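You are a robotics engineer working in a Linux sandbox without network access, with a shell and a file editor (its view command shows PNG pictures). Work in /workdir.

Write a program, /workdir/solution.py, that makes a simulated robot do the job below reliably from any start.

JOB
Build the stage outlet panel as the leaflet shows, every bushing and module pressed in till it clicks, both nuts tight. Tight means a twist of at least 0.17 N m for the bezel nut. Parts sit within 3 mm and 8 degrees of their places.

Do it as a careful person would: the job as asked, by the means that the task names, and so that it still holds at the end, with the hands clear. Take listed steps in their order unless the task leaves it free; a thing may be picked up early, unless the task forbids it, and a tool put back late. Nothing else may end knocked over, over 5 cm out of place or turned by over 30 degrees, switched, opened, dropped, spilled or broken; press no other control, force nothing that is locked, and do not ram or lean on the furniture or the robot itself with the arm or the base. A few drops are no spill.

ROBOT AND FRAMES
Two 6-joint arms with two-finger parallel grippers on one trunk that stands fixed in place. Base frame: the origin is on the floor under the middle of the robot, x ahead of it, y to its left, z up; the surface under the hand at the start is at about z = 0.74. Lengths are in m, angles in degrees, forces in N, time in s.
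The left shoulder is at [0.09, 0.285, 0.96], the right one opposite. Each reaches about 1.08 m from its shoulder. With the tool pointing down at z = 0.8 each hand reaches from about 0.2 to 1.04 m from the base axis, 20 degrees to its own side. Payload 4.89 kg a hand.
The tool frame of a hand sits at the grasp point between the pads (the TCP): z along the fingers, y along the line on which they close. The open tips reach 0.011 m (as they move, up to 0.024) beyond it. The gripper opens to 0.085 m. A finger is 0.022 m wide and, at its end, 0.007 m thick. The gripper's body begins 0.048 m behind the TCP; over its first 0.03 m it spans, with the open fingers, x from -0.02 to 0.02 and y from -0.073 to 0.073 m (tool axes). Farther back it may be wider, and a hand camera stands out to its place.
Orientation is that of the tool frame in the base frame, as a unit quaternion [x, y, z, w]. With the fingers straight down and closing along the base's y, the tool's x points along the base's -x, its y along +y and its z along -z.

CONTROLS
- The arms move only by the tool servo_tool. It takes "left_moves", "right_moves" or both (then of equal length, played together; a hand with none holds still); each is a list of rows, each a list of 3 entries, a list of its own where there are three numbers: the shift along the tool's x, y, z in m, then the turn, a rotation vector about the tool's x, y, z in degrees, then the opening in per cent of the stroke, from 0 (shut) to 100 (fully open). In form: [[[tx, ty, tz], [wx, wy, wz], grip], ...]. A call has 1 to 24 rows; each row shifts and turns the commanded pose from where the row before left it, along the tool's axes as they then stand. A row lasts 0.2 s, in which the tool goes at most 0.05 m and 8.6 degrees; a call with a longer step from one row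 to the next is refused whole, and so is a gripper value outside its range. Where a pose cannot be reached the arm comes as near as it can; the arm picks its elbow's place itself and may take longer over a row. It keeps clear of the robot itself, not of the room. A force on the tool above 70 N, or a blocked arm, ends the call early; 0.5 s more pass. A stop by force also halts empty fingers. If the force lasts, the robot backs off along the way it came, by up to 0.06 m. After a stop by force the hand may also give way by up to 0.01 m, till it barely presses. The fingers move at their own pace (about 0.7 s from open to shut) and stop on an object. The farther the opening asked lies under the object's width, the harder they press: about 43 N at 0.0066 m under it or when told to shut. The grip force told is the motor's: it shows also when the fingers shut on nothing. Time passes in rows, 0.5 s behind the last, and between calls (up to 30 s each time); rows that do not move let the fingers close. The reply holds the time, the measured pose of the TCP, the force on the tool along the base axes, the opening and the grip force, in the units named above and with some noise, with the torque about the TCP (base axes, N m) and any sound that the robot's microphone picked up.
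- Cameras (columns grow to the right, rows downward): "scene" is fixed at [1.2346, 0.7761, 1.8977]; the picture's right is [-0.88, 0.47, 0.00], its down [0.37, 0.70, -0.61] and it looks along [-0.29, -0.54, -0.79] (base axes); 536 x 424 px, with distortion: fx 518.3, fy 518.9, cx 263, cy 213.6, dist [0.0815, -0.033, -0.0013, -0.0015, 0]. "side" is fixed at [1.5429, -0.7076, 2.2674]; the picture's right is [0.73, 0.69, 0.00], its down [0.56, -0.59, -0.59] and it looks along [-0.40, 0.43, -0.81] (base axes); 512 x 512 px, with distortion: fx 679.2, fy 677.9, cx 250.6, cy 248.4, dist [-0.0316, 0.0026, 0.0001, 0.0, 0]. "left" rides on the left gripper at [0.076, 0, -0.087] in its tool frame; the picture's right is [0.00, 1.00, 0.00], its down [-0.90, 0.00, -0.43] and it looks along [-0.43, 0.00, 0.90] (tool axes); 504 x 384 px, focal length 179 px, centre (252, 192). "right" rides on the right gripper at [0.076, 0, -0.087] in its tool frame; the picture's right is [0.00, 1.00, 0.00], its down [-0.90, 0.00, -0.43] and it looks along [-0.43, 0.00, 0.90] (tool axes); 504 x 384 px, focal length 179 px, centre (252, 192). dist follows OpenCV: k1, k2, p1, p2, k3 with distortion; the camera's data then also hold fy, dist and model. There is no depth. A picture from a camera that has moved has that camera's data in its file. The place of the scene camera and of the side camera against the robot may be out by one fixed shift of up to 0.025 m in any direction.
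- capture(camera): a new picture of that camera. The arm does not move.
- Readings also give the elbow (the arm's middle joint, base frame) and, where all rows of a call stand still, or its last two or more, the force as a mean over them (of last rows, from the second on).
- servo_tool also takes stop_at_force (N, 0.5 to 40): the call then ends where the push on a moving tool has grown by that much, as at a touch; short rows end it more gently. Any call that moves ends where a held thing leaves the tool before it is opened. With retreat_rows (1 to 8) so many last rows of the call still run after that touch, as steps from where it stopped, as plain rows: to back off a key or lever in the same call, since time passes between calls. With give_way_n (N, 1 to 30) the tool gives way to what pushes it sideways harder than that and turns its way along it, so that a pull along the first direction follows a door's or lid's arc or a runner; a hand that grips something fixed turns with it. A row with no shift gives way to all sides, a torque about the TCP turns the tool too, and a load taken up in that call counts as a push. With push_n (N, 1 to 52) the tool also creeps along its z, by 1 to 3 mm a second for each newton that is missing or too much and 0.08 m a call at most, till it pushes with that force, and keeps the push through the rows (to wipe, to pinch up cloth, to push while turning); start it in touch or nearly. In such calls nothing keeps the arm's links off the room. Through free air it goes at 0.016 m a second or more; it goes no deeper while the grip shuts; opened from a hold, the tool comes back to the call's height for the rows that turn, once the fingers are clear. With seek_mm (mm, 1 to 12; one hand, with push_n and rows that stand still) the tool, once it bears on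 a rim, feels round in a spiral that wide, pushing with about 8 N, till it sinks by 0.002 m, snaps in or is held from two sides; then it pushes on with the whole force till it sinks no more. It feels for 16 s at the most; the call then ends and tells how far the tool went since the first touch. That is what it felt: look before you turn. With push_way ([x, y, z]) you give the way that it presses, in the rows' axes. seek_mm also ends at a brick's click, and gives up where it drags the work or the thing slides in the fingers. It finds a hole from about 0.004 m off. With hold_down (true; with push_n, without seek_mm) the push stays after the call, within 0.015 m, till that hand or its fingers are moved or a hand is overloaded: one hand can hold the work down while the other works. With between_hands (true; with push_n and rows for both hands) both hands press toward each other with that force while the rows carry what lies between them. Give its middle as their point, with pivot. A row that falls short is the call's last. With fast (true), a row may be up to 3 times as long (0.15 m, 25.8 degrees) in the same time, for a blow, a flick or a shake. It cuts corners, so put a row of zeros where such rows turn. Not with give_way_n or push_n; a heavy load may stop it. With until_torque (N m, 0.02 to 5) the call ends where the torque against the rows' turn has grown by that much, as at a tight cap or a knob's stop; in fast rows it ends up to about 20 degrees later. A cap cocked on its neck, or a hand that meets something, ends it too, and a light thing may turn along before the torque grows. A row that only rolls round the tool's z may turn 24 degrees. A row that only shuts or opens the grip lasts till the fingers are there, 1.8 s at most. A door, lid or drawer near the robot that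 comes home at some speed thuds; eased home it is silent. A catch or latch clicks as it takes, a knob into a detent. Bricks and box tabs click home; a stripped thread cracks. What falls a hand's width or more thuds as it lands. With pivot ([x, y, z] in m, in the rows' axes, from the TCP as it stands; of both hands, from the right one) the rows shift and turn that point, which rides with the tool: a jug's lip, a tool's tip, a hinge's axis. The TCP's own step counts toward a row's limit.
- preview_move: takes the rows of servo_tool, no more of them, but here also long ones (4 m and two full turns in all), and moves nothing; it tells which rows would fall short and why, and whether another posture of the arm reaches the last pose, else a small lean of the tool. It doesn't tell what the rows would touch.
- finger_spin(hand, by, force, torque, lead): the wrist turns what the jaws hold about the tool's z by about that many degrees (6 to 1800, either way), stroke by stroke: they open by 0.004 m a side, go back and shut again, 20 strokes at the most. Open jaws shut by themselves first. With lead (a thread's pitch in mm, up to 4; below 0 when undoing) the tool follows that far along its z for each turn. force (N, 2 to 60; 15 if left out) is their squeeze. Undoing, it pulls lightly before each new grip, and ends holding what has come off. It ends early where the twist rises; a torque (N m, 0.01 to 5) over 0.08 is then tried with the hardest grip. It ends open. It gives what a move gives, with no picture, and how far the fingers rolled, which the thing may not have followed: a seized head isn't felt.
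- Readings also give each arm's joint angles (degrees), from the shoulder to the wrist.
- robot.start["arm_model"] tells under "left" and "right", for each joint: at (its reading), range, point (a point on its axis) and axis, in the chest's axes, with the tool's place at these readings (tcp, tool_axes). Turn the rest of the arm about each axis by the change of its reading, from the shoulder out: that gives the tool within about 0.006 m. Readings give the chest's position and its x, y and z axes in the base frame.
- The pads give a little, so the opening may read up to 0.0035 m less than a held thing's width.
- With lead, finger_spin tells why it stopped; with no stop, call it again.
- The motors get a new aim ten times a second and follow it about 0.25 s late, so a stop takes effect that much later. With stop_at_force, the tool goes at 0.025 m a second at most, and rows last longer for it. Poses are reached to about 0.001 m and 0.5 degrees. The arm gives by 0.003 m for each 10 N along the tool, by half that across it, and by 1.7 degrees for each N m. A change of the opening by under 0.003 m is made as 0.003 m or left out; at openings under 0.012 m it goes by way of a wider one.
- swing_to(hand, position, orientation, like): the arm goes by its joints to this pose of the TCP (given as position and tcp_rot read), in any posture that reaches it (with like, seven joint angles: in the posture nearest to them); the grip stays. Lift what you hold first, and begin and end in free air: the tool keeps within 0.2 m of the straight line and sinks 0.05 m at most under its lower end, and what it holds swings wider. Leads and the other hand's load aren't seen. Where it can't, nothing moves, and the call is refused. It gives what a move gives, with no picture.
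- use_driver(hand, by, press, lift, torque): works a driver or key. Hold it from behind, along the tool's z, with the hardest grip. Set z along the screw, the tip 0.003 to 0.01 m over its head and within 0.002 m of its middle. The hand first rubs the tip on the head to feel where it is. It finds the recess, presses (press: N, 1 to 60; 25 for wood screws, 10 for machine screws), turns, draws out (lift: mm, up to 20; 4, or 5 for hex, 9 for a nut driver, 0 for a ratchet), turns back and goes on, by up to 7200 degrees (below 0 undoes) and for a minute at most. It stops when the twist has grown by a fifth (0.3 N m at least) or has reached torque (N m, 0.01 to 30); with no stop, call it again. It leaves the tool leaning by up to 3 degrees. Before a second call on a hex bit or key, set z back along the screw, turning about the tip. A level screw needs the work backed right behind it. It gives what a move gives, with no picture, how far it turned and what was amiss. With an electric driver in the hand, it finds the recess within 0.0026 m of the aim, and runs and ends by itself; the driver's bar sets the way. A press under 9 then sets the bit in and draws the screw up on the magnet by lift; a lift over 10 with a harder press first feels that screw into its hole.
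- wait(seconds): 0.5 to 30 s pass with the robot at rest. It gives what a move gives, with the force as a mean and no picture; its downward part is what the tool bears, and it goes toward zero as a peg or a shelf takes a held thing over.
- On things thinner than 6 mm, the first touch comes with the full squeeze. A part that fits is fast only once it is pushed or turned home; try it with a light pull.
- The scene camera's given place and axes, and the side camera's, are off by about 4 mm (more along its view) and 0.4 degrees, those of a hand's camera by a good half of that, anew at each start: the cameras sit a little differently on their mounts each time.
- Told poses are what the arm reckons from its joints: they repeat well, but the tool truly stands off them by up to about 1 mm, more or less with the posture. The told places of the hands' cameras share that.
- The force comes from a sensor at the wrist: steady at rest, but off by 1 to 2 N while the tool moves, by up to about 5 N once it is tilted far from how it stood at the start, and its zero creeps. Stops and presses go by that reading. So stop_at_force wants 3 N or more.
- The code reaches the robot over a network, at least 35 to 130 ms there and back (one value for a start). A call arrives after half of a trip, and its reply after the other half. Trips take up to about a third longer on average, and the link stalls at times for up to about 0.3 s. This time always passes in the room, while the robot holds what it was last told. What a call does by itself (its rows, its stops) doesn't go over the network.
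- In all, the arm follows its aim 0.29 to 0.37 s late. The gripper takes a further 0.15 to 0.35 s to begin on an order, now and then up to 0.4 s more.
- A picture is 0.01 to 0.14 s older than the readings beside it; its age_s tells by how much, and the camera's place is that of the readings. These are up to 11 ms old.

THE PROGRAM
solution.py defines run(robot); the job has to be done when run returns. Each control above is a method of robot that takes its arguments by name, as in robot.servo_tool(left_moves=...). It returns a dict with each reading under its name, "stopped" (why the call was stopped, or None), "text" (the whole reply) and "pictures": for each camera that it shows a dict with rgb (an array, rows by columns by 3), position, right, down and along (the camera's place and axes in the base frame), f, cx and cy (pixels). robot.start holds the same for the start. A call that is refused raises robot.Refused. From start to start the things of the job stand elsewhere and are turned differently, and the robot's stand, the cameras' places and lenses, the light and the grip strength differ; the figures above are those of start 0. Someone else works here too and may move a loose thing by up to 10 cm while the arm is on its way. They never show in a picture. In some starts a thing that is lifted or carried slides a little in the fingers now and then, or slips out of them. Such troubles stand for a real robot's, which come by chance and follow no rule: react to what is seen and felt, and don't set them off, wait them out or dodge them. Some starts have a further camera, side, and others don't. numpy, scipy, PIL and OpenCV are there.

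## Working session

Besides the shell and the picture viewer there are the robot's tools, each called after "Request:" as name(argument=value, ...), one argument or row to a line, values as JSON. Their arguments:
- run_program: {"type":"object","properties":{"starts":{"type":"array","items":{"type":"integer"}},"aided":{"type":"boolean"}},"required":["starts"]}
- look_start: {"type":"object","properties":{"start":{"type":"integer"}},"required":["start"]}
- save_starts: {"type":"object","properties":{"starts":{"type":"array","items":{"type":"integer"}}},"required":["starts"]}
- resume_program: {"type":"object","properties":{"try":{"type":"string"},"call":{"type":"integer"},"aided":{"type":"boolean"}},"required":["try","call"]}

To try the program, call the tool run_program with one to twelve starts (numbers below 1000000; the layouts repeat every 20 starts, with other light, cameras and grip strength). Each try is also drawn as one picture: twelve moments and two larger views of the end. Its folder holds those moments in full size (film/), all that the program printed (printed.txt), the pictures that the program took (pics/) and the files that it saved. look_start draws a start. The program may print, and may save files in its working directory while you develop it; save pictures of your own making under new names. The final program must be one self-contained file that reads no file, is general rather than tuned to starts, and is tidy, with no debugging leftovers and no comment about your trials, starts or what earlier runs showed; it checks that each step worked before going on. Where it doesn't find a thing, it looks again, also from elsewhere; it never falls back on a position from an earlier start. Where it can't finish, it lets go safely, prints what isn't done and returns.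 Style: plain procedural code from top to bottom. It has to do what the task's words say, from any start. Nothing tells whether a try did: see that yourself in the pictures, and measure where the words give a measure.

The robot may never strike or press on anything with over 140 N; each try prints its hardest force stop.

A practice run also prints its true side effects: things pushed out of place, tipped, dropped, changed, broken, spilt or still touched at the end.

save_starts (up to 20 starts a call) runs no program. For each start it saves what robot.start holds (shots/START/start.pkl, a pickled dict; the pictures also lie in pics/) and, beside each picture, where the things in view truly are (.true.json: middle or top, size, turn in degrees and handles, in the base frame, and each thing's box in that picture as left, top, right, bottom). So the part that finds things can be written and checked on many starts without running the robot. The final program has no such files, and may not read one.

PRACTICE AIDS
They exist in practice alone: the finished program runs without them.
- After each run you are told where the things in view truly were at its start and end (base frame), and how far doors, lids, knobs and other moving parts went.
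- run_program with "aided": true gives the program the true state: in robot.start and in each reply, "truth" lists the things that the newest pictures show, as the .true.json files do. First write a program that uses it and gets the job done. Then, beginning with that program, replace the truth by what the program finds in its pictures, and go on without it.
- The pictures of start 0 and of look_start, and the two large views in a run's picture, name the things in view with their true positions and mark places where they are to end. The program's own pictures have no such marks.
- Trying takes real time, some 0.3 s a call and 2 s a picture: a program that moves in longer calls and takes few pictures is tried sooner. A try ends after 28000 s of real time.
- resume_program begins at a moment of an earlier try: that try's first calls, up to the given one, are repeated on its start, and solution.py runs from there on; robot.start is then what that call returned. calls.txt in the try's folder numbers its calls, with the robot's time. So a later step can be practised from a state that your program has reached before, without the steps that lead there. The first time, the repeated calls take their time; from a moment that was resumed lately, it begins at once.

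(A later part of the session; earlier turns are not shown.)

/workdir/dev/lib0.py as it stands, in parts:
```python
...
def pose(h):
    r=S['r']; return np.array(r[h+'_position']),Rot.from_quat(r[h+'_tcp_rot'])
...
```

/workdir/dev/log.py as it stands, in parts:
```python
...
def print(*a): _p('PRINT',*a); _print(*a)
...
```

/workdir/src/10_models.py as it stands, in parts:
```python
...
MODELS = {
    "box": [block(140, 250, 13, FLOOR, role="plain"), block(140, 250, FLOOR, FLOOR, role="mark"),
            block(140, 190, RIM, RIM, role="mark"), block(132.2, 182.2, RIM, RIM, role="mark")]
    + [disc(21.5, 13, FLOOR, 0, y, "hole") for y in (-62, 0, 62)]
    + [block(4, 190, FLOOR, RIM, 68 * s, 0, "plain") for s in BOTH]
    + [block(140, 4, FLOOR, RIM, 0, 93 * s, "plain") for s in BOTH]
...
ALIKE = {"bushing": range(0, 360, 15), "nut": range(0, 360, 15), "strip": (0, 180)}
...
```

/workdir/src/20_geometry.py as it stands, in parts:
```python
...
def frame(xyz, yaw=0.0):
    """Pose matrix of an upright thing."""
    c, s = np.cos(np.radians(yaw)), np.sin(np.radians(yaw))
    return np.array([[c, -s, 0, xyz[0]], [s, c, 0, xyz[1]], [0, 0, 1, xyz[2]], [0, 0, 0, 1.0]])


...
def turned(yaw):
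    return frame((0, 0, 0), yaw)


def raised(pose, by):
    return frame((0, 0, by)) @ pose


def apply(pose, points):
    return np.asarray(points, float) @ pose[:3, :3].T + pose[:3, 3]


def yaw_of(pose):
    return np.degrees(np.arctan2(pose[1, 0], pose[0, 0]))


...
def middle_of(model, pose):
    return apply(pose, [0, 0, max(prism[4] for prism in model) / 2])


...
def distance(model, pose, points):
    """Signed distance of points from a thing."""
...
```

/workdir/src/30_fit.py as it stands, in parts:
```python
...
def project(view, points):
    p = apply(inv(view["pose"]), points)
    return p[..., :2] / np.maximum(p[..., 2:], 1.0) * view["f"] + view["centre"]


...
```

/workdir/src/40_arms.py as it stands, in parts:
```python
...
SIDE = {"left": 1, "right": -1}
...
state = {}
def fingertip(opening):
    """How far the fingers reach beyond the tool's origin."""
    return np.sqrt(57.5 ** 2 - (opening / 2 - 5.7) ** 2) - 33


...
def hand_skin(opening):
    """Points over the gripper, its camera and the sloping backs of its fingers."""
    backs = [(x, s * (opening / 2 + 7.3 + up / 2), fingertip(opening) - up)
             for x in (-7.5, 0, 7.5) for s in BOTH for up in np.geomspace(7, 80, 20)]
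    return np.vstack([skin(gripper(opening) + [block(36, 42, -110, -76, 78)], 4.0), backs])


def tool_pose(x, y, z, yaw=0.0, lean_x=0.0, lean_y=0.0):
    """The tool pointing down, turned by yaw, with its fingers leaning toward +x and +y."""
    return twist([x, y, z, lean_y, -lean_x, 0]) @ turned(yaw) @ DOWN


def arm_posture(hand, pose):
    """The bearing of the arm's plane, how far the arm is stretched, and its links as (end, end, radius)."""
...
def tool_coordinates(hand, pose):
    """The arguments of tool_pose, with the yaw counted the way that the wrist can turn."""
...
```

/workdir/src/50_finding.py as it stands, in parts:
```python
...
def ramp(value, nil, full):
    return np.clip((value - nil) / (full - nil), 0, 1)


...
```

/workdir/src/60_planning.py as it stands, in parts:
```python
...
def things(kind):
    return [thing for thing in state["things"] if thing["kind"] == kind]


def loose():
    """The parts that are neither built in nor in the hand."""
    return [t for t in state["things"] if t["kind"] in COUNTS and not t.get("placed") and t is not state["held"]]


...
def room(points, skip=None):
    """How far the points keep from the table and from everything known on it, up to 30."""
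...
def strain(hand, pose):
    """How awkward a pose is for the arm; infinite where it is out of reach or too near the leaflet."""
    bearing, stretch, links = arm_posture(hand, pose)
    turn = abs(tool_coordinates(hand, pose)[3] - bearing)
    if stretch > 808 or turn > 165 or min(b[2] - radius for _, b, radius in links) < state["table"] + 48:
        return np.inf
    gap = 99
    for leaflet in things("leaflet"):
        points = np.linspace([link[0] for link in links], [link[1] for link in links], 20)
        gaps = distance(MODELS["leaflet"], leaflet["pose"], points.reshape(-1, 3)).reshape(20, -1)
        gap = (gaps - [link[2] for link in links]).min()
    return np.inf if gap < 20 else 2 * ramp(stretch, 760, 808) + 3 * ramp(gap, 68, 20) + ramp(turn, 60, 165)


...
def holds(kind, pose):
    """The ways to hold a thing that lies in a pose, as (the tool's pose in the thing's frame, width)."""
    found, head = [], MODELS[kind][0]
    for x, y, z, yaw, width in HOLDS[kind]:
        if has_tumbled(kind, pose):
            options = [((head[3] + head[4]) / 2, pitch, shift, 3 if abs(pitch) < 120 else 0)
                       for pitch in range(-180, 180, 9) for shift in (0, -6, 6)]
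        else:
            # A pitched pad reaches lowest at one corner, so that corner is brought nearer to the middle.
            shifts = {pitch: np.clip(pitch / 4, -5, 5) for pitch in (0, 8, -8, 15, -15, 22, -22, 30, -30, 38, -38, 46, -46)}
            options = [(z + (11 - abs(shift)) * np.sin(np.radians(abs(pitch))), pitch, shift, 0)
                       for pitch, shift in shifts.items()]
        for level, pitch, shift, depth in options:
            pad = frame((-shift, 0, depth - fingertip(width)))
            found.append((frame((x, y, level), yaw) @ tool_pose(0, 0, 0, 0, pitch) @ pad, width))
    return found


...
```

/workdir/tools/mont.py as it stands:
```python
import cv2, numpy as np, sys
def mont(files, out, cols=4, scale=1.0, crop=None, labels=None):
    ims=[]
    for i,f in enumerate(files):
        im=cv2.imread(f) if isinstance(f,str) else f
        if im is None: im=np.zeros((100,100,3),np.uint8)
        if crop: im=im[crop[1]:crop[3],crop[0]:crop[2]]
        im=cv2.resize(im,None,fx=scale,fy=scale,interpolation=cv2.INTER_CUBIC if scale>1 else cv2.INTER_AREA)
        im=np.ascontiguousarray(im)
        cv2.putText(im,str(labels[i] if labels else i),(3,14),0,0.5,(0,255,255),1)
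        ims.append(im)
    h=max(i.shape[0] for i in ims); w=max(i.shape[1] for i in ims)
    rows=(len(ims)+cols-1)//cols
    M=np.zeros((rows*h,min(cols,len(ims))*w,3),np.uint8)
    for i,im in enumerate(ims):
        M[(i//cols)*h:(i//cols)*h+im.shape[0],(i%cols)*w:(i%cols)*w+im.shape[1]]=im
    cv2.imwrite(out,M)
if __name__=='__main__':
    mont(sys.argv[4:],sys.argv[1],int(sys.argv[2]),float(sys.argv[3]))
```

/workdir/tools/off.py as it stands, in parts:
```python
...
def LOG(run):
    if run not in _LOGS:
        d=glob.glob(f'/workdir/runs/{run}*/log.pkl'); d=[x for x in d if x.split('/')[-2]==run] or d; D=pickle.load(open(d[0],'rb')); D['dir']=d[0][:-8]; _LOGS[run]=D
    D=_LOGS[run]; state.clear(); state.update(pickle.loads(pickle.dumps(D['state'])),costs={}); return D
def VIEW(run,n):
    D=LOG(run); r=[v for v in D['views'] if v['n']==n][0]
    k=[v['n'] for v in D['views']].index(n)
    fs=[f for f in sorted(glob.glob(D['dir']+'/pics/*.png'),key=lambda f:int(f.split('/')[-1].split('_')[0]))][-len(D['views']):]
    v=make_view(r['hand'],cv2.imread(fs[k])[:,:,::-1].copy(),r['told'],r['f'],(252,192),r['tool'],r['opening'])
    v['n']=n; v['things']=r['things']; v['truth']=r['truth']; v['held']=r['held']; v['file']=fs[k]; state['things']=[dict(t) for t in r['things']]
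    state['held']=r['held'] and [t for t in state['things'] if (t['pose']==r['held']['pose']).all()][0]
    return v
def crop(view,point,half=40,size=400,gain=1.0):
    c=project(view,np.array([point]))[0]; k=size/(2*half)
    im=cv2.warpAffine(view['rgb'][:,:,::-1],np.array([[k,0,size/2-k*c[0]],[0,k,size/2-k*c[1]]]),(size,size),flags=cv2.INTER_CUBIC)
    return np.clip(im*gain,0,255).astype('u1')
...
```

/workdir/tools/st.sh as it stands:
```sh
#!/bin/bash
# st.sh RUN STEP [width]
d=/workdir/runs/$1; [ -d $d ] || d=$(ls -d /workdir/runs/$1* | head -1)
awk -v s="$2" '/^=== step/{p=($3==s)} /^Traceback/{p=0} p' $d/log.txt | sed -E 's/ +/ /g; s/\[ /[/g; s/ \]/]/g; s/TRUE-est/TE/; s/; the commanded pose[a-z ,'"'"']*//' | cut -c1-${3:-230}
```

```bash
cd /workdir && tools/st.sh 018_start2 19 200 | grep -E "PLAN|SEARCH|RECOG|PRINT" | head -8; tools/st.sh 018_start2 18 200 | grep -E "PLAN|SEARCH|RECOG|PRINT"; grep -E "SEARCH|RECOG|PRINT|SLID|left the tool|PLAN nut" runs/018_start3/log.txt | sed -E 's/ +/ /g' | cut -c1-220; grep -h "END" runs/018*/log.txt
```

```text
PLAN nut at [1079.3 -298.1 740.] y0.0 t0.0 cost inf None last True (0.2s)
PRINT Trying again: there is no hold on the nut.
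SEARCH nut from [1079.3 -298.1 740.] y0.0 t0.0 at n482
RECOG nut [484, 486, 488] seed [1079.3 -298.1 740.] y0.0 t0.0 -> [1080.3 -298. 738.7] y-0.0 t1.3 score 1.76 (1.6s)
PLAN nut at [1080. -298. 739.5] y-0.0 t0.0 cost inf None last True (0.1s)
PRINT Trying again: there is no hold on the nut.
SEARCH nut from [1080. -298. 739.5] y-0.0 t0.0 at n489
RECOG nut [491, 493, 495] seed [1080. -298. 740.] y0.0 t0.0 -> [1080.2 -297.9 739.] y0.0 t0.9 score 1.78 (1.6s)
PLAN nut at [1008.6 -398.4 740.] y0.0 t0.0 cost 3.0 right last False (1.8s) w22 [1004.3 -399.6 771.1 15. 21.3 5.7] [890.8 -399.5 771.1 0. 22. 0.]
PLAN nut at [895.2 -399.5 740.] y0.0 t0.0 cost 0.2 right last True (0.0s) w22 [895.2 -399.5 768.7 0. 0. 0.] [865.2 -109.5 845.1 0. 0. 0.]
SLID data plate [167] by [-0. -0.2 -3.3] rot [-0.2 0.1 0. ] TRUE-est [-0. 0.1 1.4] yaw 0.0 tilt 0
SLID audio plate [186] by [ 0.1 -0. -3.9] rot [ 0.1 -0. 0.3] TRUE-est [0.6 0.2 0.9] yaw 0.0 tilt 0
PRINT Trying again: the audio module slipped out of the fingers.
SEARCH audio module from [854.1 208.1 749.2] y18.1 t0.8 at n249
RECOG audio module [257, 259, 261] seed [830.1 240.1 739.1] y0.0 t0.0 -> [828.9 241.9 739.3] y0.0 t1.1 score 1.61 (2.7s) TRUE-est [0.9 0.3 0.1] yaw 15.0 tilt 0
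SLID data module [349] by [ 0.1 -0.1 -2. ] rot [ 0. -0.7 -0. ] TRUE-est [0.6 0.1 0.9] yaw 0.0 tilt 1
PLAN nut at [ 972.1 -257.3 739.1] y0.0 t0.0 cost 2.1 right last False (1.1s) w22 [ 969.5 -257.3 769.9 0. 15. 0. ] [ 773.4 -202.1 769.9 59.9 7.5 13. ]
PLAN nut at [ 774.7 -199.8 739.1] y59.9 t0.0 cost 0.2 right last True (0.0s) w22 [ 774.7 -199.8 767.9 59.9 0. 0. ] [ 864.6 -109.8 844.1 -0.1 0. 0. ]
PRINT Trying again: the nut slipped out of the fingers.
SEARCH nut from [ 816.4 -200.6 749.8] y36.7 t0.2 at n483
RECOG nut [491, 493, 495] seed [ 808.4 -198.6 739.1] y0.0 t0.0 -> [ 808.2 -198.7 738.6] y-12.2 t0.5 score 1.90 (2.9s)
PLAN nut at [ 808.3 -198.7 738.8] y-12.2 t0.0 cost 0.2 right last True (0.0s) w22 [ 808.3 -198.7 767.5 -12.2 0. 0. ] [ 864.6 -109.8 844.1 -0.1 0. 0. ]
PLAN nut at [ 998. -341. 739.1] y0.0 t0.0 cost 3.3 right last False (2.2s) w22 [ 995.3 -341. 769.9 0. 15. 0. ] [716. 37.9 769.9 119.9 -7.5 13. ]
PRINT Trying again: the nut slipped out of the fingers.
SEARCH nut from [ 755.3 -219.4 750.2] y50.8 t7.3 at n531
RECOG nut [539, 541, 543] seed [ 765.3 -223.4 739.1] y0.0 t0.0 -> [ 765.2 -222.9 738.5] y165.8 t0.3 score 1.89 (2.0s)
PLAN nut at [ 765.3 -222.9 738.6] y165.8 t0.0 cost 0.0 right last False (0.7s) w22 [ 765.3 -222.9 767.4 -44.2 0. 0. ] [744.7 -79.8 767.9 -0.1 0. 0. ]
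PLAN nut at [744.7 -79.8 739.1] y-0.1 t0.0 cost 1.2 left last True (0.0s) w22 [744.7 -79.8 767.9 -0.1 0. 0. ] [864.8 110.2 844.1 -0.1 0. 0. ]
PRINT The panel is built and both nuts are tight.
END real 1103s
END real 1081s
END real 1089s
END real 835s
END real 1244s
END real 1084s
END real 894s
END real 995s
```

```bash
cd /workdir && cat > tools/why.py <<'EOF'
def gaps_of(hand,at):
    b,st,links=arm_posture(hand,at); L=things('leaflet')[0]
    points = np.linspace([link[0] for link in links], [link[1] for link in links], 20)
    return (distance(MODELS["leaflet"], L["pose"], points.reshape(-1, 3)).reshape(20, -1)-[l[2] for l in links]).min(0).round(0)
def why(t,pose,n=12):
    rows=[]
    for h in holds(t['kind'],t['pose']):
        for turn in ALIKE.get(t['kind'],[0]):
            for hand in SIDE:
                at=pose@turned(turn)@h[0]; b,st,links=arm_posture(hand,at)
                if st<812 and at[2,2]<-0.45:
                    pts=apply(raised(at,3),hand_skin(h[1]+5)); g=gaps_of(hand,at)
                    rows.append((min(g.min(),40)+min(room(pts,t),3)*10,f"{hand} w{h[1]} {tool_coordinates(hand,at).round(0)} bear {b:.0f} stretch {st:.0f} gaps {g} low {min(e[2]-r for _,e,r in links)-740:.0f} strain {strain(hand,at):.1f} {strain(hand,raised(at,93)):.1f} room {room(pts,t):.1f}"))
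    for r in sorted(rows,reverse=True)[:n]: print(r[1])
EOF
cat > /tmp/a.py <<'EOF'
exec(open('/workdir/tools/off.py').read()); exec(open('/workdir/tools/why.py').read())
D=LOG('018_start2'); state.update(pickle.loads(D['snaps'][19][1]))
t=[t for t in loose() if t['kind']=='nut'][0]; why(t,t['pose'])
EOF
python3 /tmp/a.py; tools/st.sh 018_start9 5 220 | grep -A22 "does not go in"; tools/st.sh 018_start8 4 220 | grep -A8 "does not go in"
```

```text
right w22 [1069. -308.  769. -135.   33.   33.] bear -9 stretch 794 gaps [  4.  -0. 132. 210. 210.] low 79 strain inf 4.5 room 7.7
right w22 [1069. -308.  769.   45.   33.   33.] bear -9 stretch 794 gaps [  4.  -0. 132. 210. 210.] low 79 strain inf 3.9 room 7.7
right w22 [1067. -305.  769. -150.   40.   23.] bear -7 stretch 774 gaps [  1.  -4. 118. 173. 173.] low 67 strain inf 2.7 room 7.7
right w22 [1067. -305.  769.   30.   40.   23.] bear -7 stretch 774 gaps [  1.  -4. 118. 173. 173.] low 67 strain inf 1.9 room 7.7
right w22 [1066. -302.  769. -165.   44.   12.] bear -4 stretch 764 gaps [ -2.  -7.  97. 147. 147.] low 60 strain inf 2.0 room 7.7
right w22 [1065. -298.  769. -180.   46.    0.] bear -1 stretch 766 gaps [ -5. -10.  71. 137. 137.] low 58 strain inf inf room 7.7
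right w22 [1071. -306.  770. -135.   27.   27.] bear -8 stretch 807 gaps [ -7. -12. 121. 230. 230.] low 111 strain inf inf room 7.7
right w22 [1071. -306.  770.   45.   27.   27.] bear -8 stretch 807 gaps [ -7. -12. 121. 230. 230.] low 111 strain inf inf room 7.7
right w22 [1069. -301.  770. -165.   37.   10.] bear -4 stretch 780 gaps [ -7. -12.  93. 178. 178.] low 95 strain inf 3.5 room 7.7
right w22 [1069. -301.  770.   15.   37.   10.] bear -4 stretch 780 gaps [ -7. -12.  93. 178. 178.] low 95 strain inf 2.5 room 7.7
right w22 [1070. -304.  770. -150.   33.   19.] bear -6 stretch 789 gaps [ -9. -14. 110. 199. 199.] low 101 strain inf 4.4 room 7.7
right w22 [1070. -304.  770.   30.   33.   19.] bear -6 stretch 789 gaps [ -9. -14. 110. 199. 199.] low 101 strain inf 3.6 room 7.7
PRINT Trying again: the strip does not go in.
 #293 t463.5 travel r [933. -279.9 810.3 90.2 -1.2 6.2] e[-2. 0.5 6.3] F[-2.2 3.5 10.9] T[-0.32, 0.12, -0.1] op 3.2/33.0 TE [-0.9 -0.3 -4.5] yaw 90.0 tilt 3
PRINT Trying again: the right arm did not get where it was sent.
 #294 t465.3 travel r [934.7 -281.1 807.9 90.1 -0.3 7.3] e[-0.3 -0.7 3.9] F[-4.8 2.8 17.6] T[-0.24, 0.09, -0.13] op 3.2/32.8 TE [-1.1 -0.6 -4.1] yaw 90.0 tilt 2
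 fit/check_hold strip [295] [934.2 -276.5 759.4] y89.7 t0.9 d[-0.2 0.9 0. 0.9 -0. -0.1] q0.80 TE [-0.5 -0.4 -4.1] yaw 90.0 tilt 2
 #296 t466.6 carry_to r [935. -281.6 807.7 90.2 -0.4 7.7] e[0. 0. 0.] F[-1.1 0.6 1.5] T[0.11, -0.07, -0.01] op 2.9/32.2 stopped in row 3 (right hand): the force on the tool changed by as much as was askedTE [-0.7 -1.2 -4
 #297 t467.4 set_down r [934.6 -282.4 806.9 90.1 -0.2 7.5] e[-0.4 -0.8 -0.8] F[0.7 1. 0.6] T[-0.04, -0.12, -0.07] op 2.9/33.1 TE [-0.4 -1.3 -3.2] yaw 90.0 tilt 0
 #298 t468.9 release r [933.7 -282.8 807. 90.1 -0.2 7.5] e[-1.3 -1.2 -0.7] F[-0.9 0.2 -0.5] T[-0.01, -0.1, -0.02] op 12.8/0.1 
 #299 t470.5 release r [933.8 -282.4 831.8 90.1 -0.2 7.5] e[-1.2 -0.8 -0.9] F[-0.8 0.7 -0.5] T[-0.07, -0.09, -0.05] op 12.8/0.1 
PLAN strip at [935.4 -275.8 745.4] y89.9 t0.1 cost 2.5 right last True (0.0s) w3 [935.3 -277.2 793.1 89.9 0.1 8.] [864.2 -31.9 803.7 -0.1 8. -0.]
 #300 t473.0 travel r [934.9 -213.8 883.7 90.1 0.1 8.] e[-0.4 -0.8 -0.4] F[-0.4 0.1 -1.] T[0.01, -0.03, -0.02] op 12.8/0.0 
 fit/locate strip [301] [935.5 -274.8 745.4] y89.9 t1.3 d[1. -0.2 -0. 1.4 0. -0.] q0.50 TE [1. -1.2 -0.2] yaw 90.0 tilt 8
PRINT Trying again: the strip is not where it was.
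 #302 t474.7 free_hand r [935. -213.8 903.5 90.1 0.1 8.] e[-0.1 -0.5 -0.5] F[-0.8 0.2 -0.7] T[-0.01, -0.1, -0.05] op 12.8/0.1 
SEARCH strip from [935.4 -275.8 745.4] y89.9 t0.1 at n302
 #303 t480.2 travel r [921. -275.7 908.1 0. 20. -0.1] e[-0.7 0.1 -0.3] F[0.6 -1.2 -1.5] T[0.16, 0.03, 0.05] op 84.8/0.2 
 #305 t482.7 travel r [869.1 -353.5 874.7 -0. 39.9 28.] e[-0.2 -0.2 -0.2] F[-0.5 -1.7 -1.2] T[0.22, -0.17, 0.11] op 84.8/0.2 
 #307 t485.7 travel r [869.9 -198.1 874.7 -0.1 40. -28.1] e[0.6 0.1 -0.2] F[3.2 -2.1 -3.3] T[0.0, -0.04, 0.02] op 84.8/0.0 
 #309 t490.1 travel r [959.8 -276. 865.2 -0.3 20.4 -0.1] e[-0.1 -0.2 0.] F[0.8 -0.8 -1.2] T[0.09, 0.05, 0.03] op 84.8/0.0 
 #311 t492.6 travel r [925.1 -324.6 853.9 0.1 39.9 28.] e[-0.3 -0.2 0.1] F[-0.1 -1.3 -1.3] T[0.19, -0.13, 0.09] op 84.8/0.1 
 #313 t495.8 travel r [925.5 -227.2 853.8 0.1 40.1 -27.8] e[0.1 -0.1 0.] F[3.2 -2.1 -2.9] T[0.02, -0.01, 0.0] op 84.8/0.0 
RECOG strip [310, 312, 314] seed [941.4 -277.8 739.9] y-90.0 t0.0 -> [929.5 -276.5 744.4] y90.1 t31.9 score 0.00 (3.0s) TE [-2.9 0.5 3.9] yaw 90.0 tilt 8
 #315 t502.2 travel r [966.6 -219.9 908.5 -0.2 19.9 -0.] e[0.3 0.1 0.1] F[0.2 -0.3 -1.4] T[0.05, -0.04, 0.02] op 84.8/0.1 
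PRINT Trying again: the strip does not go in.
 #323 t527.7 travel r [895.1 -283.5 809.5 91.2 -0.8 25.6] e[1.3 -2.6 7.8] F[-1.5 -3.5 14.3] T[0.48, 0.0, 0.04] op 2.8/35.1 TE [-1.4 -3.3 3.9] yaw 92.0 tilt 13
PRINT Trying again: the right arm did not get where it was sent.
 #324 t529.6 travel r [894.1 -282.3 801.7 91.3 -0.4 24.6] e[0.3 -1.4 -0.] F[0.2 -6.3 15.] T[0.42, -0.03, 0.01] op 2.8/35.8 TE [-1.6 -3.1 4.8] yaw 91.0 tilt 5
 fit/check_hold strip [325] [895.6 -276. 755.5] y89.8 t0.3 d[-0.1 0.1 0. 0.1 0.1 -0.] q0.79 TE [-1.5 -3. 4.8] yaw 91.0 tilt 5
 #326 t531.4 carry_to r [893.2 -279.9 797.5 91.3 -0.7 24.2] e[0. 0. 0.] F[-0.6 0.8 1.5] T[0.14, -0.05, 0.01] op 2.8/36.1 stopped in row 5 (right hand): the force on the tool changed by as much as was askedTE [-1.5 -3.2 5
 #327 t532.3 set_down r [893. -279.5 797.9 91.2 -0.8 23.8] e[-0.2 0.4 0.4] F[0.1 -0.4 2.5] T[0.14, -0.09, -0.04] op 2.8/35.6 TE [-1.2 -3.4 4.7] yaw 91.0 tilt 1
 #328 t533.8 release r [892.8 -279.1 796.7 91.2 -0.8 23.8] e[-0.4 0.8 -0.8] F[-0.3 0.3 -0.7] T[0.0, -0.05, 0.0] op 12.7/0.1 
 #329 t535.5 release r [893.1 -279.2 821.7 91.2 -0.8 23.8] e[-0.1 0.7 -0.8] F[-0.3 0.2 -1.6] T[0.05, -0.06, -0.03] op 12.7/0.1 
```

```bash
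cd /workdir && tools/st.sh 018_start8 4 200 | sed -n '2p;11,34p'; python3 - <<'EOF'
p='/workdir/src/60_planning.py'; s=open(p).read()
s=s.replace('''            shifts = {pitch: np.clip(pitch / 4, -5, 5) for pitch in (0, 8, -8, 15, -15, 22, -22, 30, -30, 38, -38, 46, -46)}
''','''            shifts = {pitch: np.clip(pitch / 4, -5, 5) for pitch in sorted(np.linspace(-62, 62, 17), key=abs)}
''').replace('gap < 20 else','gap < 12 else').replace('3 * ramp(gap, 68, 20)','3 * ramp(gap, 68, 20) + 6 * ramp(gap, 20, 12)')
open(p,'w').write(s)
EOF
python3 /tmp/a.py
```

```text
PLAN strip at [895.1 -274.9 745.5] y-89.9 t0.0 cost 3.5 right last True (0.0s) w3 [895.1 -277.6 793.8 90.1 -0. 15.] [862.4 31.2 804.8 0.1 15. 0.]
 #125 t239.1 pick r [894.9 -276.7 803.4 89.8 -0.1 15.] e[-0.1 0.5 -0.5] F[0.4 0.1 -1.3] T[0.04, 0.04, 0.01] op 2.8/35.2 TE [0.2 -0.2 0.1] yaw 90.0 tilt 0
 fit/check_hold strip [126] [894.8 -273.7 755.2] y89.8 t0.1 d[0.1 -0. 0. 0. -0. -0.3] q0.93 TE [0.2 -0.3 0.] yaw 90.0 tilt 0
 #128 t248.5 travel r [860.8 31.1 846.2 0.3 15.2 0.4] e[-1.2 -0. -0.4] F[0.4 0.9 0.3] T[-0.12, 0.12, 0.0] op 2.8/35.7 TE [-0.8 -0.3 0.2] yaw 0.0 tilt 0
 fit/check_hold strip [129] [864. 31.3 798.] y0.3 t0.5 d[0.1 -0.1 -0. 0. -0.3 -0.] q0.94 TE [-0.8 -0.2 0.2] yaw 0.0 tilt 0
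 fit/insert box [129] [865.1 0.4 740.6] y0.1 t0.0 d[0.2 0.1 0.2 0. 0. 0.] q0.87
 #130 t250.1 carry_to r [861. 31.5 842.6 0.5 14.1 0.2] e[-1.3 0.2 3.8] F[-0.7 -0.1 6.9] T[-0.14, 0.51, 0.06] op 2.8/35.4 TE [-0.5 -0.5 -0.1] yaw 1.0 tilt 1
 #131 t252.4 carry_to r [863.3 30.6 834.5 -0. 14.8 0.2] e[1. -0.7 1.7] F[2.3 0.5 8.4] T[-0.15, 0.48, 0.04] op 2.8/35.5 TE [-1.2 0.3 1.] yaw 0.0 tilt 7
 #132 t254.4 carry_to r [864.4 31. 826.3 -0.1 15.2 0.2] e[0. 0. 0.] F[0.1 0.5 -0.1] T[-0.06, 0.06, 0.04] op 2.8/35.1 stopped in row 7 (right hand): the force on the tool changed by as much as was aske
 fit/check_hold strip [133] [867.7 31.2 778.1] y-0.2 t0.4 d[0.1 0.1 0. -0.1 0.1 0.] q0.89 TE [-2.5 -0.2 3.1] yaw 0.0 tilt 14
 #134 t256.1 carry_to r [860.5 31.8 838.3 0.5 14.8 0.1] e[-1.6 0.7 -0.5] F[-0.2 0.6 -0.8] T[-0.09, -0.03, 0.0] op 2.8/35.4 TE [-2.5 0.1 3.2] yaw 0.0 tilt 14
 fit/check_hold strip [135] [863.5 31.9 790.1] y0.4 t0.3 d[-0. 0.1 0. -0. 0.1 0.1] q0.93 TE [-2.5 -0. 3.1] yaw 0.0 tilt 14
 #136 t257.4 carry_to r [860.6 31.7 838.3 0.5 14.8 0.1] e[-1.2 0.4 -0.5] F[-0.1 0.4 -0.5] T[-0.07, 0.01, 0.01] op 2.8/35.8 TE [-2.6 0.1 3.1] yaw 0.0 tilt 14
 #137 t259.1 carry_to r [860.6 31.8 832.3 0.5 14.8 0.1] e[-1.2 0.5 -0.5] F[0.2 0.6 0.5] T[-0.09, 0.09, 0.0] op 2.8/35.5 TE [-2.6 -0. 3.1] yaw 0.0 tilt 14
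 #138 t261.0 carry_to r [860.2 31.7 825.8 0.5 14.7 0.2] e[0. 0. 0.] F[-0.2 0.9 1.2] T[-0.12, 0.11, 0.02] op 2.8/35.8 stopped in row 6 (right hand): the force on the tool changed by as much as was aske
 fit/check_hold strip [139] [863.1 32.1 777.6] y0.5 t0.2 d[0. 0.2 0. 0.2 0.1 0.] q0.88 TE [-2.2 -0.2 2.6] yaw 0.0 tilt 14
 #140 t262.8 carry_to r [861.6 30.3 838.9 -0. 15.2 0.3] e[-0.1 -0.9 0.1] F[0.1 1. -1.1] T[-0.13, 0.01, -0.01] op 2.8/35.7 TE [-2.8 -0.9 2.5] yaw 0.0 tilt 14
 fit/check_hold strip [141] [864.9 30.9 790.7] y0.1 t0.3 d[0. -0.1 0. -0. 0.1 0.] q0.92 TE [-2.9 -0.8 2.5] yaw 0.0 tilt 14
 #142 t264.0 carry_to r [861.6 30.3 838.9 -0. 15.2 0.3] e[-0.3 -0.1 0.1] F[0. 1. -0.9] T[-0.13, 0.01, -0.02] op 2.8/35.6 TE [-2.9 -0.8 2.5] yaw 0.0 tilt 14
 #143 t265.9 carry_to r [861.8 30.3 832.6 -0. 15.2 0.3] e[-0.1 -0.1 -0.2] F[-0.1 0.9 0.1] T[-0.15, 0.03, 0.0] op 2.8/35.5 TE [-3.1 -0.8 2.8] yaw 0.0 tilt 14
 #144 t268.2 carry_to r [862.8 30.5 819.9 0. 14.9 0.3] e[0. 0. 0.] F[0.6 1.1 1.6] T[-0.14, 0.03, 0.0] op 2.8/35.5 stopped in row 8 (right hand): the force on the tool changed by as much as was askedTE
 fit/check_hold strip [145] [865.9 31.2 771.7] y0.2 t0.3 d[-0. 0.1 0. 0. 0.1 0.1] q0.68 TE [-3.9 -0.1 3.5] yaw 0.0 tilt 19
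SLID strip [145] by [1.9 0. 0.8] rot [-0.2 6.6 -0.] TE [-5.8 -0.1 2.8] yaw 0.0 tilt 19
 #146 t271.4 carry_to r [856.2 30.2 837.3 -0.4 21.8 -0.4] e[-0.7 -0.2 0.] F[-0.3 0.9 -0.3] T[-0.16, 0.0, 0.0] op 2.8/35.0 TE [-5.5 -0.4 2.6] yaw 0.0 tilt 12
 fit/check_hold strip [147] [864.3 30.4 790.7] y-0.3 t0.2 d[-0.2 0.1 0. 0. 0.1 -0.] q0.91 TE [-5.3 -0.5 2.6] yaw 0.0 tilt 12
right w22 [1066. -312.  766. -135.   44.   44.] bear -12 stretch 790 gaps [ 23.  18. 151. 186. 186.] low 1 strain inf 3.8 room 7.6
right w22 [1067. -310.  768. -135.   38.   38.] bear -11 stretch 788 gaps [ 13.   9. 142. 194. 194.] low 40 strain inf 3.7 room 7.7
right w22 [1069. -308.  769. -135.   33.   33.] bear -10 stretch 793 gaps [  5.   0. 133. 209. 209.] low 77 strain inf 4.4 room 7.7
right w22 [1069. -308.  769.   45.   33.   33.] bear -10 stretch 793 gaps [  5.   0. 133. 209. 209.] low 77 strain inf 3.8 room 7.7
right w22 [1067. -305.  769. -150.   40.   23.] bear -7 stretch 773 gaps [  1.  -4. 119. 172. 172.] low 64 strain inf 2.6 room 7.7
right w22 [1067. -305.  769.   30.   40.   23.] bear -7 stretch 773 gaps [  1.  -4. 119. 172. 172.] low 64 strain inf 1.8 room 7.7
right w22 [1065. -307.  768. -150.   47.   27.] bear -8 stretch 767 gaps [  1.  -4. 125. 152. 152.] low 28 strain inf 2.4 room 7.7
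right w22 [1063. -308.  766. -150.   54.   31.] bear -9 stretch 768 gaps [  1.  -4. 129. 140. 140.] low -10 strain inf 3.1 room 7.6
right w22 [1066. -302.  769. -165.   45.   12.] bear -4 stretch 763 gaps [ -2.  -7.  97. 145. 145.] low 58 strain inf 2.0 room 7.7
right w22 [1068. -301.  770. -165.   37.   10.] bear -4 stretch 778 gaps [ -5. -10.  93. 175. 175.] low 91 strain inf 3.3 room 7.7
right w22 [1068. -301.  770.   15.   37.   10.] bear -4 stretch 778 gaps [ -5. -10.  93. 175. 175.] low 91 strain inf 2.3 room 7.7
right w22 [1065. -298.  769. -180.   46.    0.] bear -1 stretch 765 gaps [ -5. -10.  71. 135. 135.] low 56 strain inf inf room 7.7
```

```bash
cd /workdir && cat > /tmp/a.py <<'EOF'
exec(open('/workdir/tools/off.py').read())
ims=[]
for run in ('018_start2','018_start1','018_start7'):
    D=LOG(run); L=things('leaflet')[0]['pose']; print(L[:3,3],yaw_of(L)); row=[]
    for r in D['views'][:2]:
        v=VIEW(run,r['n']); im=v['rgb'][:,:,::-1].copy()
        q=project(v,apply(L,[[0,-210,0],[0,210,0],[-305,210,0],[-305,-210,0]]))
        cv2.polylines(im,[np.int32(q)],True,(255,0,255),1); row.append(im)
    ims.append(np.vstack(row))
cv2.imwrite('v/a.png',np.hstack(ims))
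EOF
python3 /tmp/a.py
```

```text
[656. -84. 745.] 0.0
[640.  22. 745.] 0.0
[630.  -2. 745.] 0.0
```

View /workdir/v/a.png

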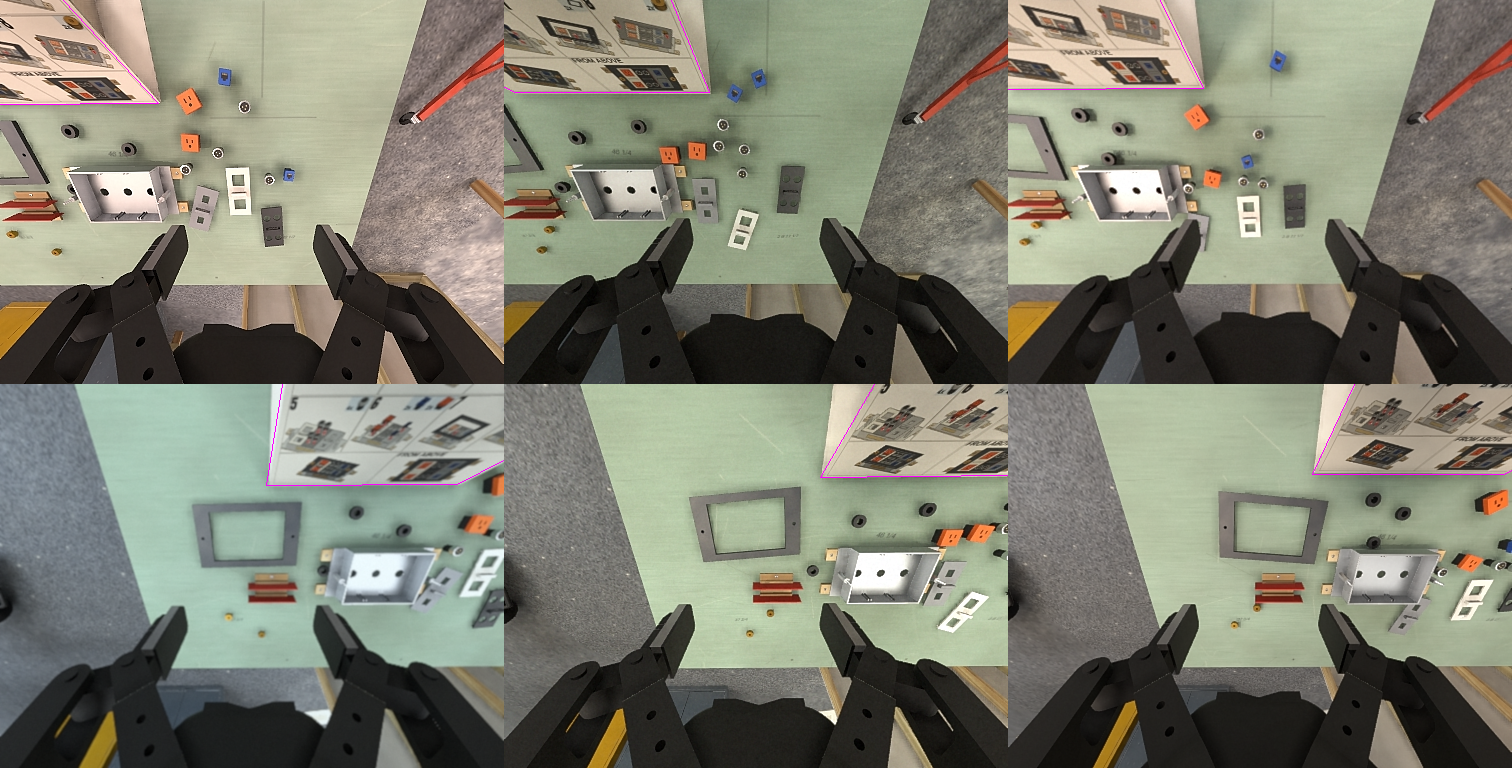

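```bash
cd /workdir && cat > /tmp/a.py <<'EOF'
exec(open('/workdir/tools/off.py').read()); exec(open('/workdir/tools/why.py').read())
D=LOG('018_start2'); state.update(pickle.loads(D['snaps'][19][1]))
t=[t for t in loose() if t['kind']=='nut'][0]
for pitch in (46,54,62,70):
  for yaw in (45,50,55,60,65):
    shift=5; level=4.5+6*np.sin(np.radians(pitch))
    at=frame(t['pose'][:3,3])@frame((0,0,level),yaw)@tool_pose(0,0,0,0,pitch)@frame((-shift,0,-fingertip(22)))
    b,st,links=arm_posture('right',at)
    print(pitch,yaw,round(st),gaps_of('right',at)[:2],'low',round(min(e[2]-r for _,e,r in links)-740),links[2][1].round(),'room %.0f'%room(apply(at,hand_skin(27)),t))
EOF
python3 /tmp/a.py; grep -h "PLAN nut" runs/01[28]*/log.txt | grep -E "at \[ ?(9[5-9]|10)" | sed -E 's/ +/ /g' | cut -c1-120
```

```text
46 45 794 [ 4. -0.] low 79 [ 840. -549.  886.] room 5
46 50 803 [8. 4.] low 84 [ 848. -559.  891.] room 5
46 55 813 [14.  9.] low 91 [ 857. -567.  898.] room 5
46 60 824 [22. 17.] low 98 [ 867. -575.  905.] room 5
46 65 836 [23. 18.] low 106 [ 879. -581.  913.] room 5
54 45 788 [12.  9.] low 42 [ 826. -565.  849.] room -5
54 50 797 [18. 14.] low 48 [ 834. -576.  855.] room -5
54 55 807 [24. 19.] low 55 [ 844. -585.  862.] room -5
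54 60 818 [36. 31.] low 64 [ 854. -593.  871.] room -5
54 65 830 [37. 32.] low 75 [ 867. -601.  882.] room -5
62 45 790 [23. 18.] low 1 [ 819. -580.  808.] room -23
62 50 799 [30. 25.] low 7 [ 827. -591.  814.] room -23
62 55 808 [36. 31.] low 15 [ 836. -601.  822.] room -23
62 60 818 [49. 44.] low 25 [ 846. -609.  832.] room -23
62 65 829 [49. 44.] low 38 [ 858. -617.  845.] room -23
70 45 803 [35. 30.] low -44 [ 819. -592.  763.] room -41
70 50 812 [46. 41.] low -39 [ 827. -604.  768.] room -41
70 55 820 [62. 57.] low -31 [ 835. -614.  776.] room -41
70 60 828 [62. 57.] low -20 [ 843. -623.  787.] room -41
70 65 835 [62. 57.] low -5 [ 853. -630.  802.] room -41
PLAN nut at [ 997.2 -288.5 739.6] y-0.0 t0.0 cost 2.9 right last False (5.6s) w22 pitch 22 [ 992.7 -288.5 770.7 -0. 22. 
PLAN nut at [1076.7 -351.9 739.6] y0.0 t0.0 cost 6.2 right last False (7.5s) w22 pitch 30 [1069.1 -353.9 770.6 15. 29. 7
PLAN nut at [1015.8 -286.9 739.6] y29.3 t0.0 cost 4.1 right last False (8.3s) w22 pitch 22 [1011.5 -288. 770.7 14.3 21.3
PLAN nut at [1035. -321.9 739.6] y0.0 t0.0 cost 4.5 right last False (6.6s) w22 pitch 30 [1027.5 -323.9 770.6 15. 29. 7.
PLAN nut at [ 981.6 -286. 738.9] y0.0 t0.0 cost 2.4 right last False (4.4s) w22 pitch 15 [ 979. -286.6 769.6 15. 14.5 3.
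PLAN nut at [1042.6 -295.7 738.9] y0.0 t0.0 cost 5.4 right last False (7.7s) w22 pitch 30 [1035.1 -297.7 769.9 15. 29. 7
PLAN nut at [ 986.5 -427.2 739.8] y-0.0 t0.0 cost 2.4 right last False (3.1s) w22 pitch 15 [ 983.8 -427.2 770.6 -0. 15. 
PLAN nut at [ 998.2 -409.1 739.2] y0.0 t0.0 cost 2.7 right last False (5.0s) w22 pitch 15 [ 995.5 -409.1 770. 0. 15. 0. 
PLAN nut at [ 997.1 -288.4 739.6] y0.0 t0.0 cost 2.8 right last False (2.3s) w22 [ 994.5 -289.1 770.4 15. 14.5 3.9] [ 77
PLAN nut at [1076.4 -351.5 739.6] y0.0 t0.0 cost 6.0 right last False (3.0s) w22 [1068.6 -351.5 770.6 0. 30. 0. ] [716.8
PLAN nut at [ 976.9 -337. 739.5] y0.0 t0.0 cost 2.0 right last False (2.0s) w22 [ 975.5 -337. 769.5 0. 8. 0. ] [ 803.8 -
PLAN nut at [1063.3 -280.2 739.5] y-0.0 t0.0 cost 6.9 right last False (2.4s) w22 [1056.5 -284.1 770.5 30. 26. 15. ] [71
PLAN nut at [ 951.2 -375.5 739.5] y0.0 t0.0 cost 1.5 right last True (0.0s) w22 [ 951.2 -375.5 768.3 0. 0. 0. ] [ 865.1 
PLAN nut at [1012.4 -292.3 739.5] y0.0 t0.0 cost 3.9 right last False (3.1s) w22 [1008.1 -293.4 770.6 15. 21.3 5.7] [716
PLAN nut at [1008.6 -398.4 740. ] y0.0 t0.0 cost 3.0 right last False (1.8s) w22 [1004.3 -399.6 771.1 15. 21.3 5.7] [ 89
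PLAN nut at [1079.3 -298.1 740. ] y0.0 t0.0 cost inf None last True (0.2s)
PLAN nut at [1080. -298. 739.5] y-0.0 t0.0 cost inf None last True (0.1s)
PLAN nut at [1079.9 -297.9 739.5] y0.0 t0.0 cost inf None last True (0.1s)
PLAN nut at [1080.1 -298.1 739.5] y0.0 t0.0 cost inf None last True (0.1s)
PLAN nut at [1080.2 -298.1 739.4] y-69.7 t0.0 cost inf None last True (0.1s)
PLAN nut at [ 972.1 -257.3 739.1] y0.0 t0.0 cost 2.1 right last False (1.1s) w22 [ 969.5 -257.3 769.9 0. 15. 0. ] [ 773.
PLAN nut at [ 998. -341. 739.1] y0.0 t0.0 cost 3.3 right last False (2.2s) w22 [ 995.3 -341. 769.9 0. 15. 0. ] [716. 37.
PLAN nut at [ 977.2 -334.6 739.9] y0.0 t0.0 cost 2.0 right last False (1.3s) w22 [ 974.5 -334.6 770.7 0. 15. 0. ] [ 802.
PLAN nut at [1041. -405.4 739.9] y0.0 t0.0 cost 4.4 right last False (2.2s) w22 [1033.2 -405.4 770.9 0. 30. 0. ] [716.7 
```

```bash
cd /workdir && grep -h RECOG runs/018_start8/log.txt runs/018_start9/log.txt | sed -E 's/ +/ /g' | head -6; cat > /tmp/a.py <<'EOF'
exec(open('/workdir/tools/off.py').read())
D=LOG('018_start8'); ns,i,seed,T,s=D['recog'][0]
row=[crop(VIEW('018_start8',n),middle_of(MODELS['strip'],T),100,500) for n in ns]
D=LOG('018_start9'); ns,i,seed,T,s=D['recog'][0]
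row2=[crop(VIEW('018_start9',n),middle_of(MODELS['strip'],T),100,500) for n in ns]
cv2.imwrite('v/a.png',np.vstack([np.hstack(row),np.hstack(row2)]))
EOF
python3 /tmp/a.py
```

```text
RECOG strip [342, 344, 346] seed [ 847.2 -272.5 722. ] y-90.0 t0.0 -> [ 844.9 -273.1 742.3] y90.3 t75.6 score 1.60 (2.8s) TRUE-est [-0. 0. -1.2] yaw 90.0 tilt 75
RECOG strip [310, 312, 314] seed [ 941.4 -277.8 739.9] y-90.0 t0.0 -> [ 929.5 -276.5 744.4] y90.1 t31.9 score 0.00 (3.0s) TRUE-est [-2.9 0.5 3.9] yaw 90.0 tilt 8
RECOG strip [322, 324, 326] seed [ 942. -322. 739.9] y-90.0 t0.0 -> [ 940.4 -281.1 741.7] y-89.4 t6.0 score 0.85 (2.6s) TRUE-est [-5.5 5.3 3.7] yaw 90.0 tilt 8
RECOG strip [328, 330, 332] seed [ 966. -302. 721.9] y-90.0 t0.0 -> [ 953.4 -315.6 727.1] y0.5 t47.2 score 0.00 (2.8s) TRUE-est [-30.8 38.1 24.5] yaw 90.0 tilt 8
RECOG strip [399, 401, 403] seed [ 941.4 -275.8 739.9] y-90.0 t0.0 -> [ 956.7 -275.4 755.8] y-87.2 t74.1 score 0.61 (2.2s) TRUE-est [-0.7 0.7 3.8] yaw 90.0 tilt 8
RECOG strip [411, 413, 415] seed [ 942. -322. 739.9] y-90.0 t0.0 -> [ 940.5 -281.4 741.5] y90.4 t6.1 score 0.85 (2.2s) TRUE-est [-5.6 5.5 3.9] yaw 90.0 tilt 8
```

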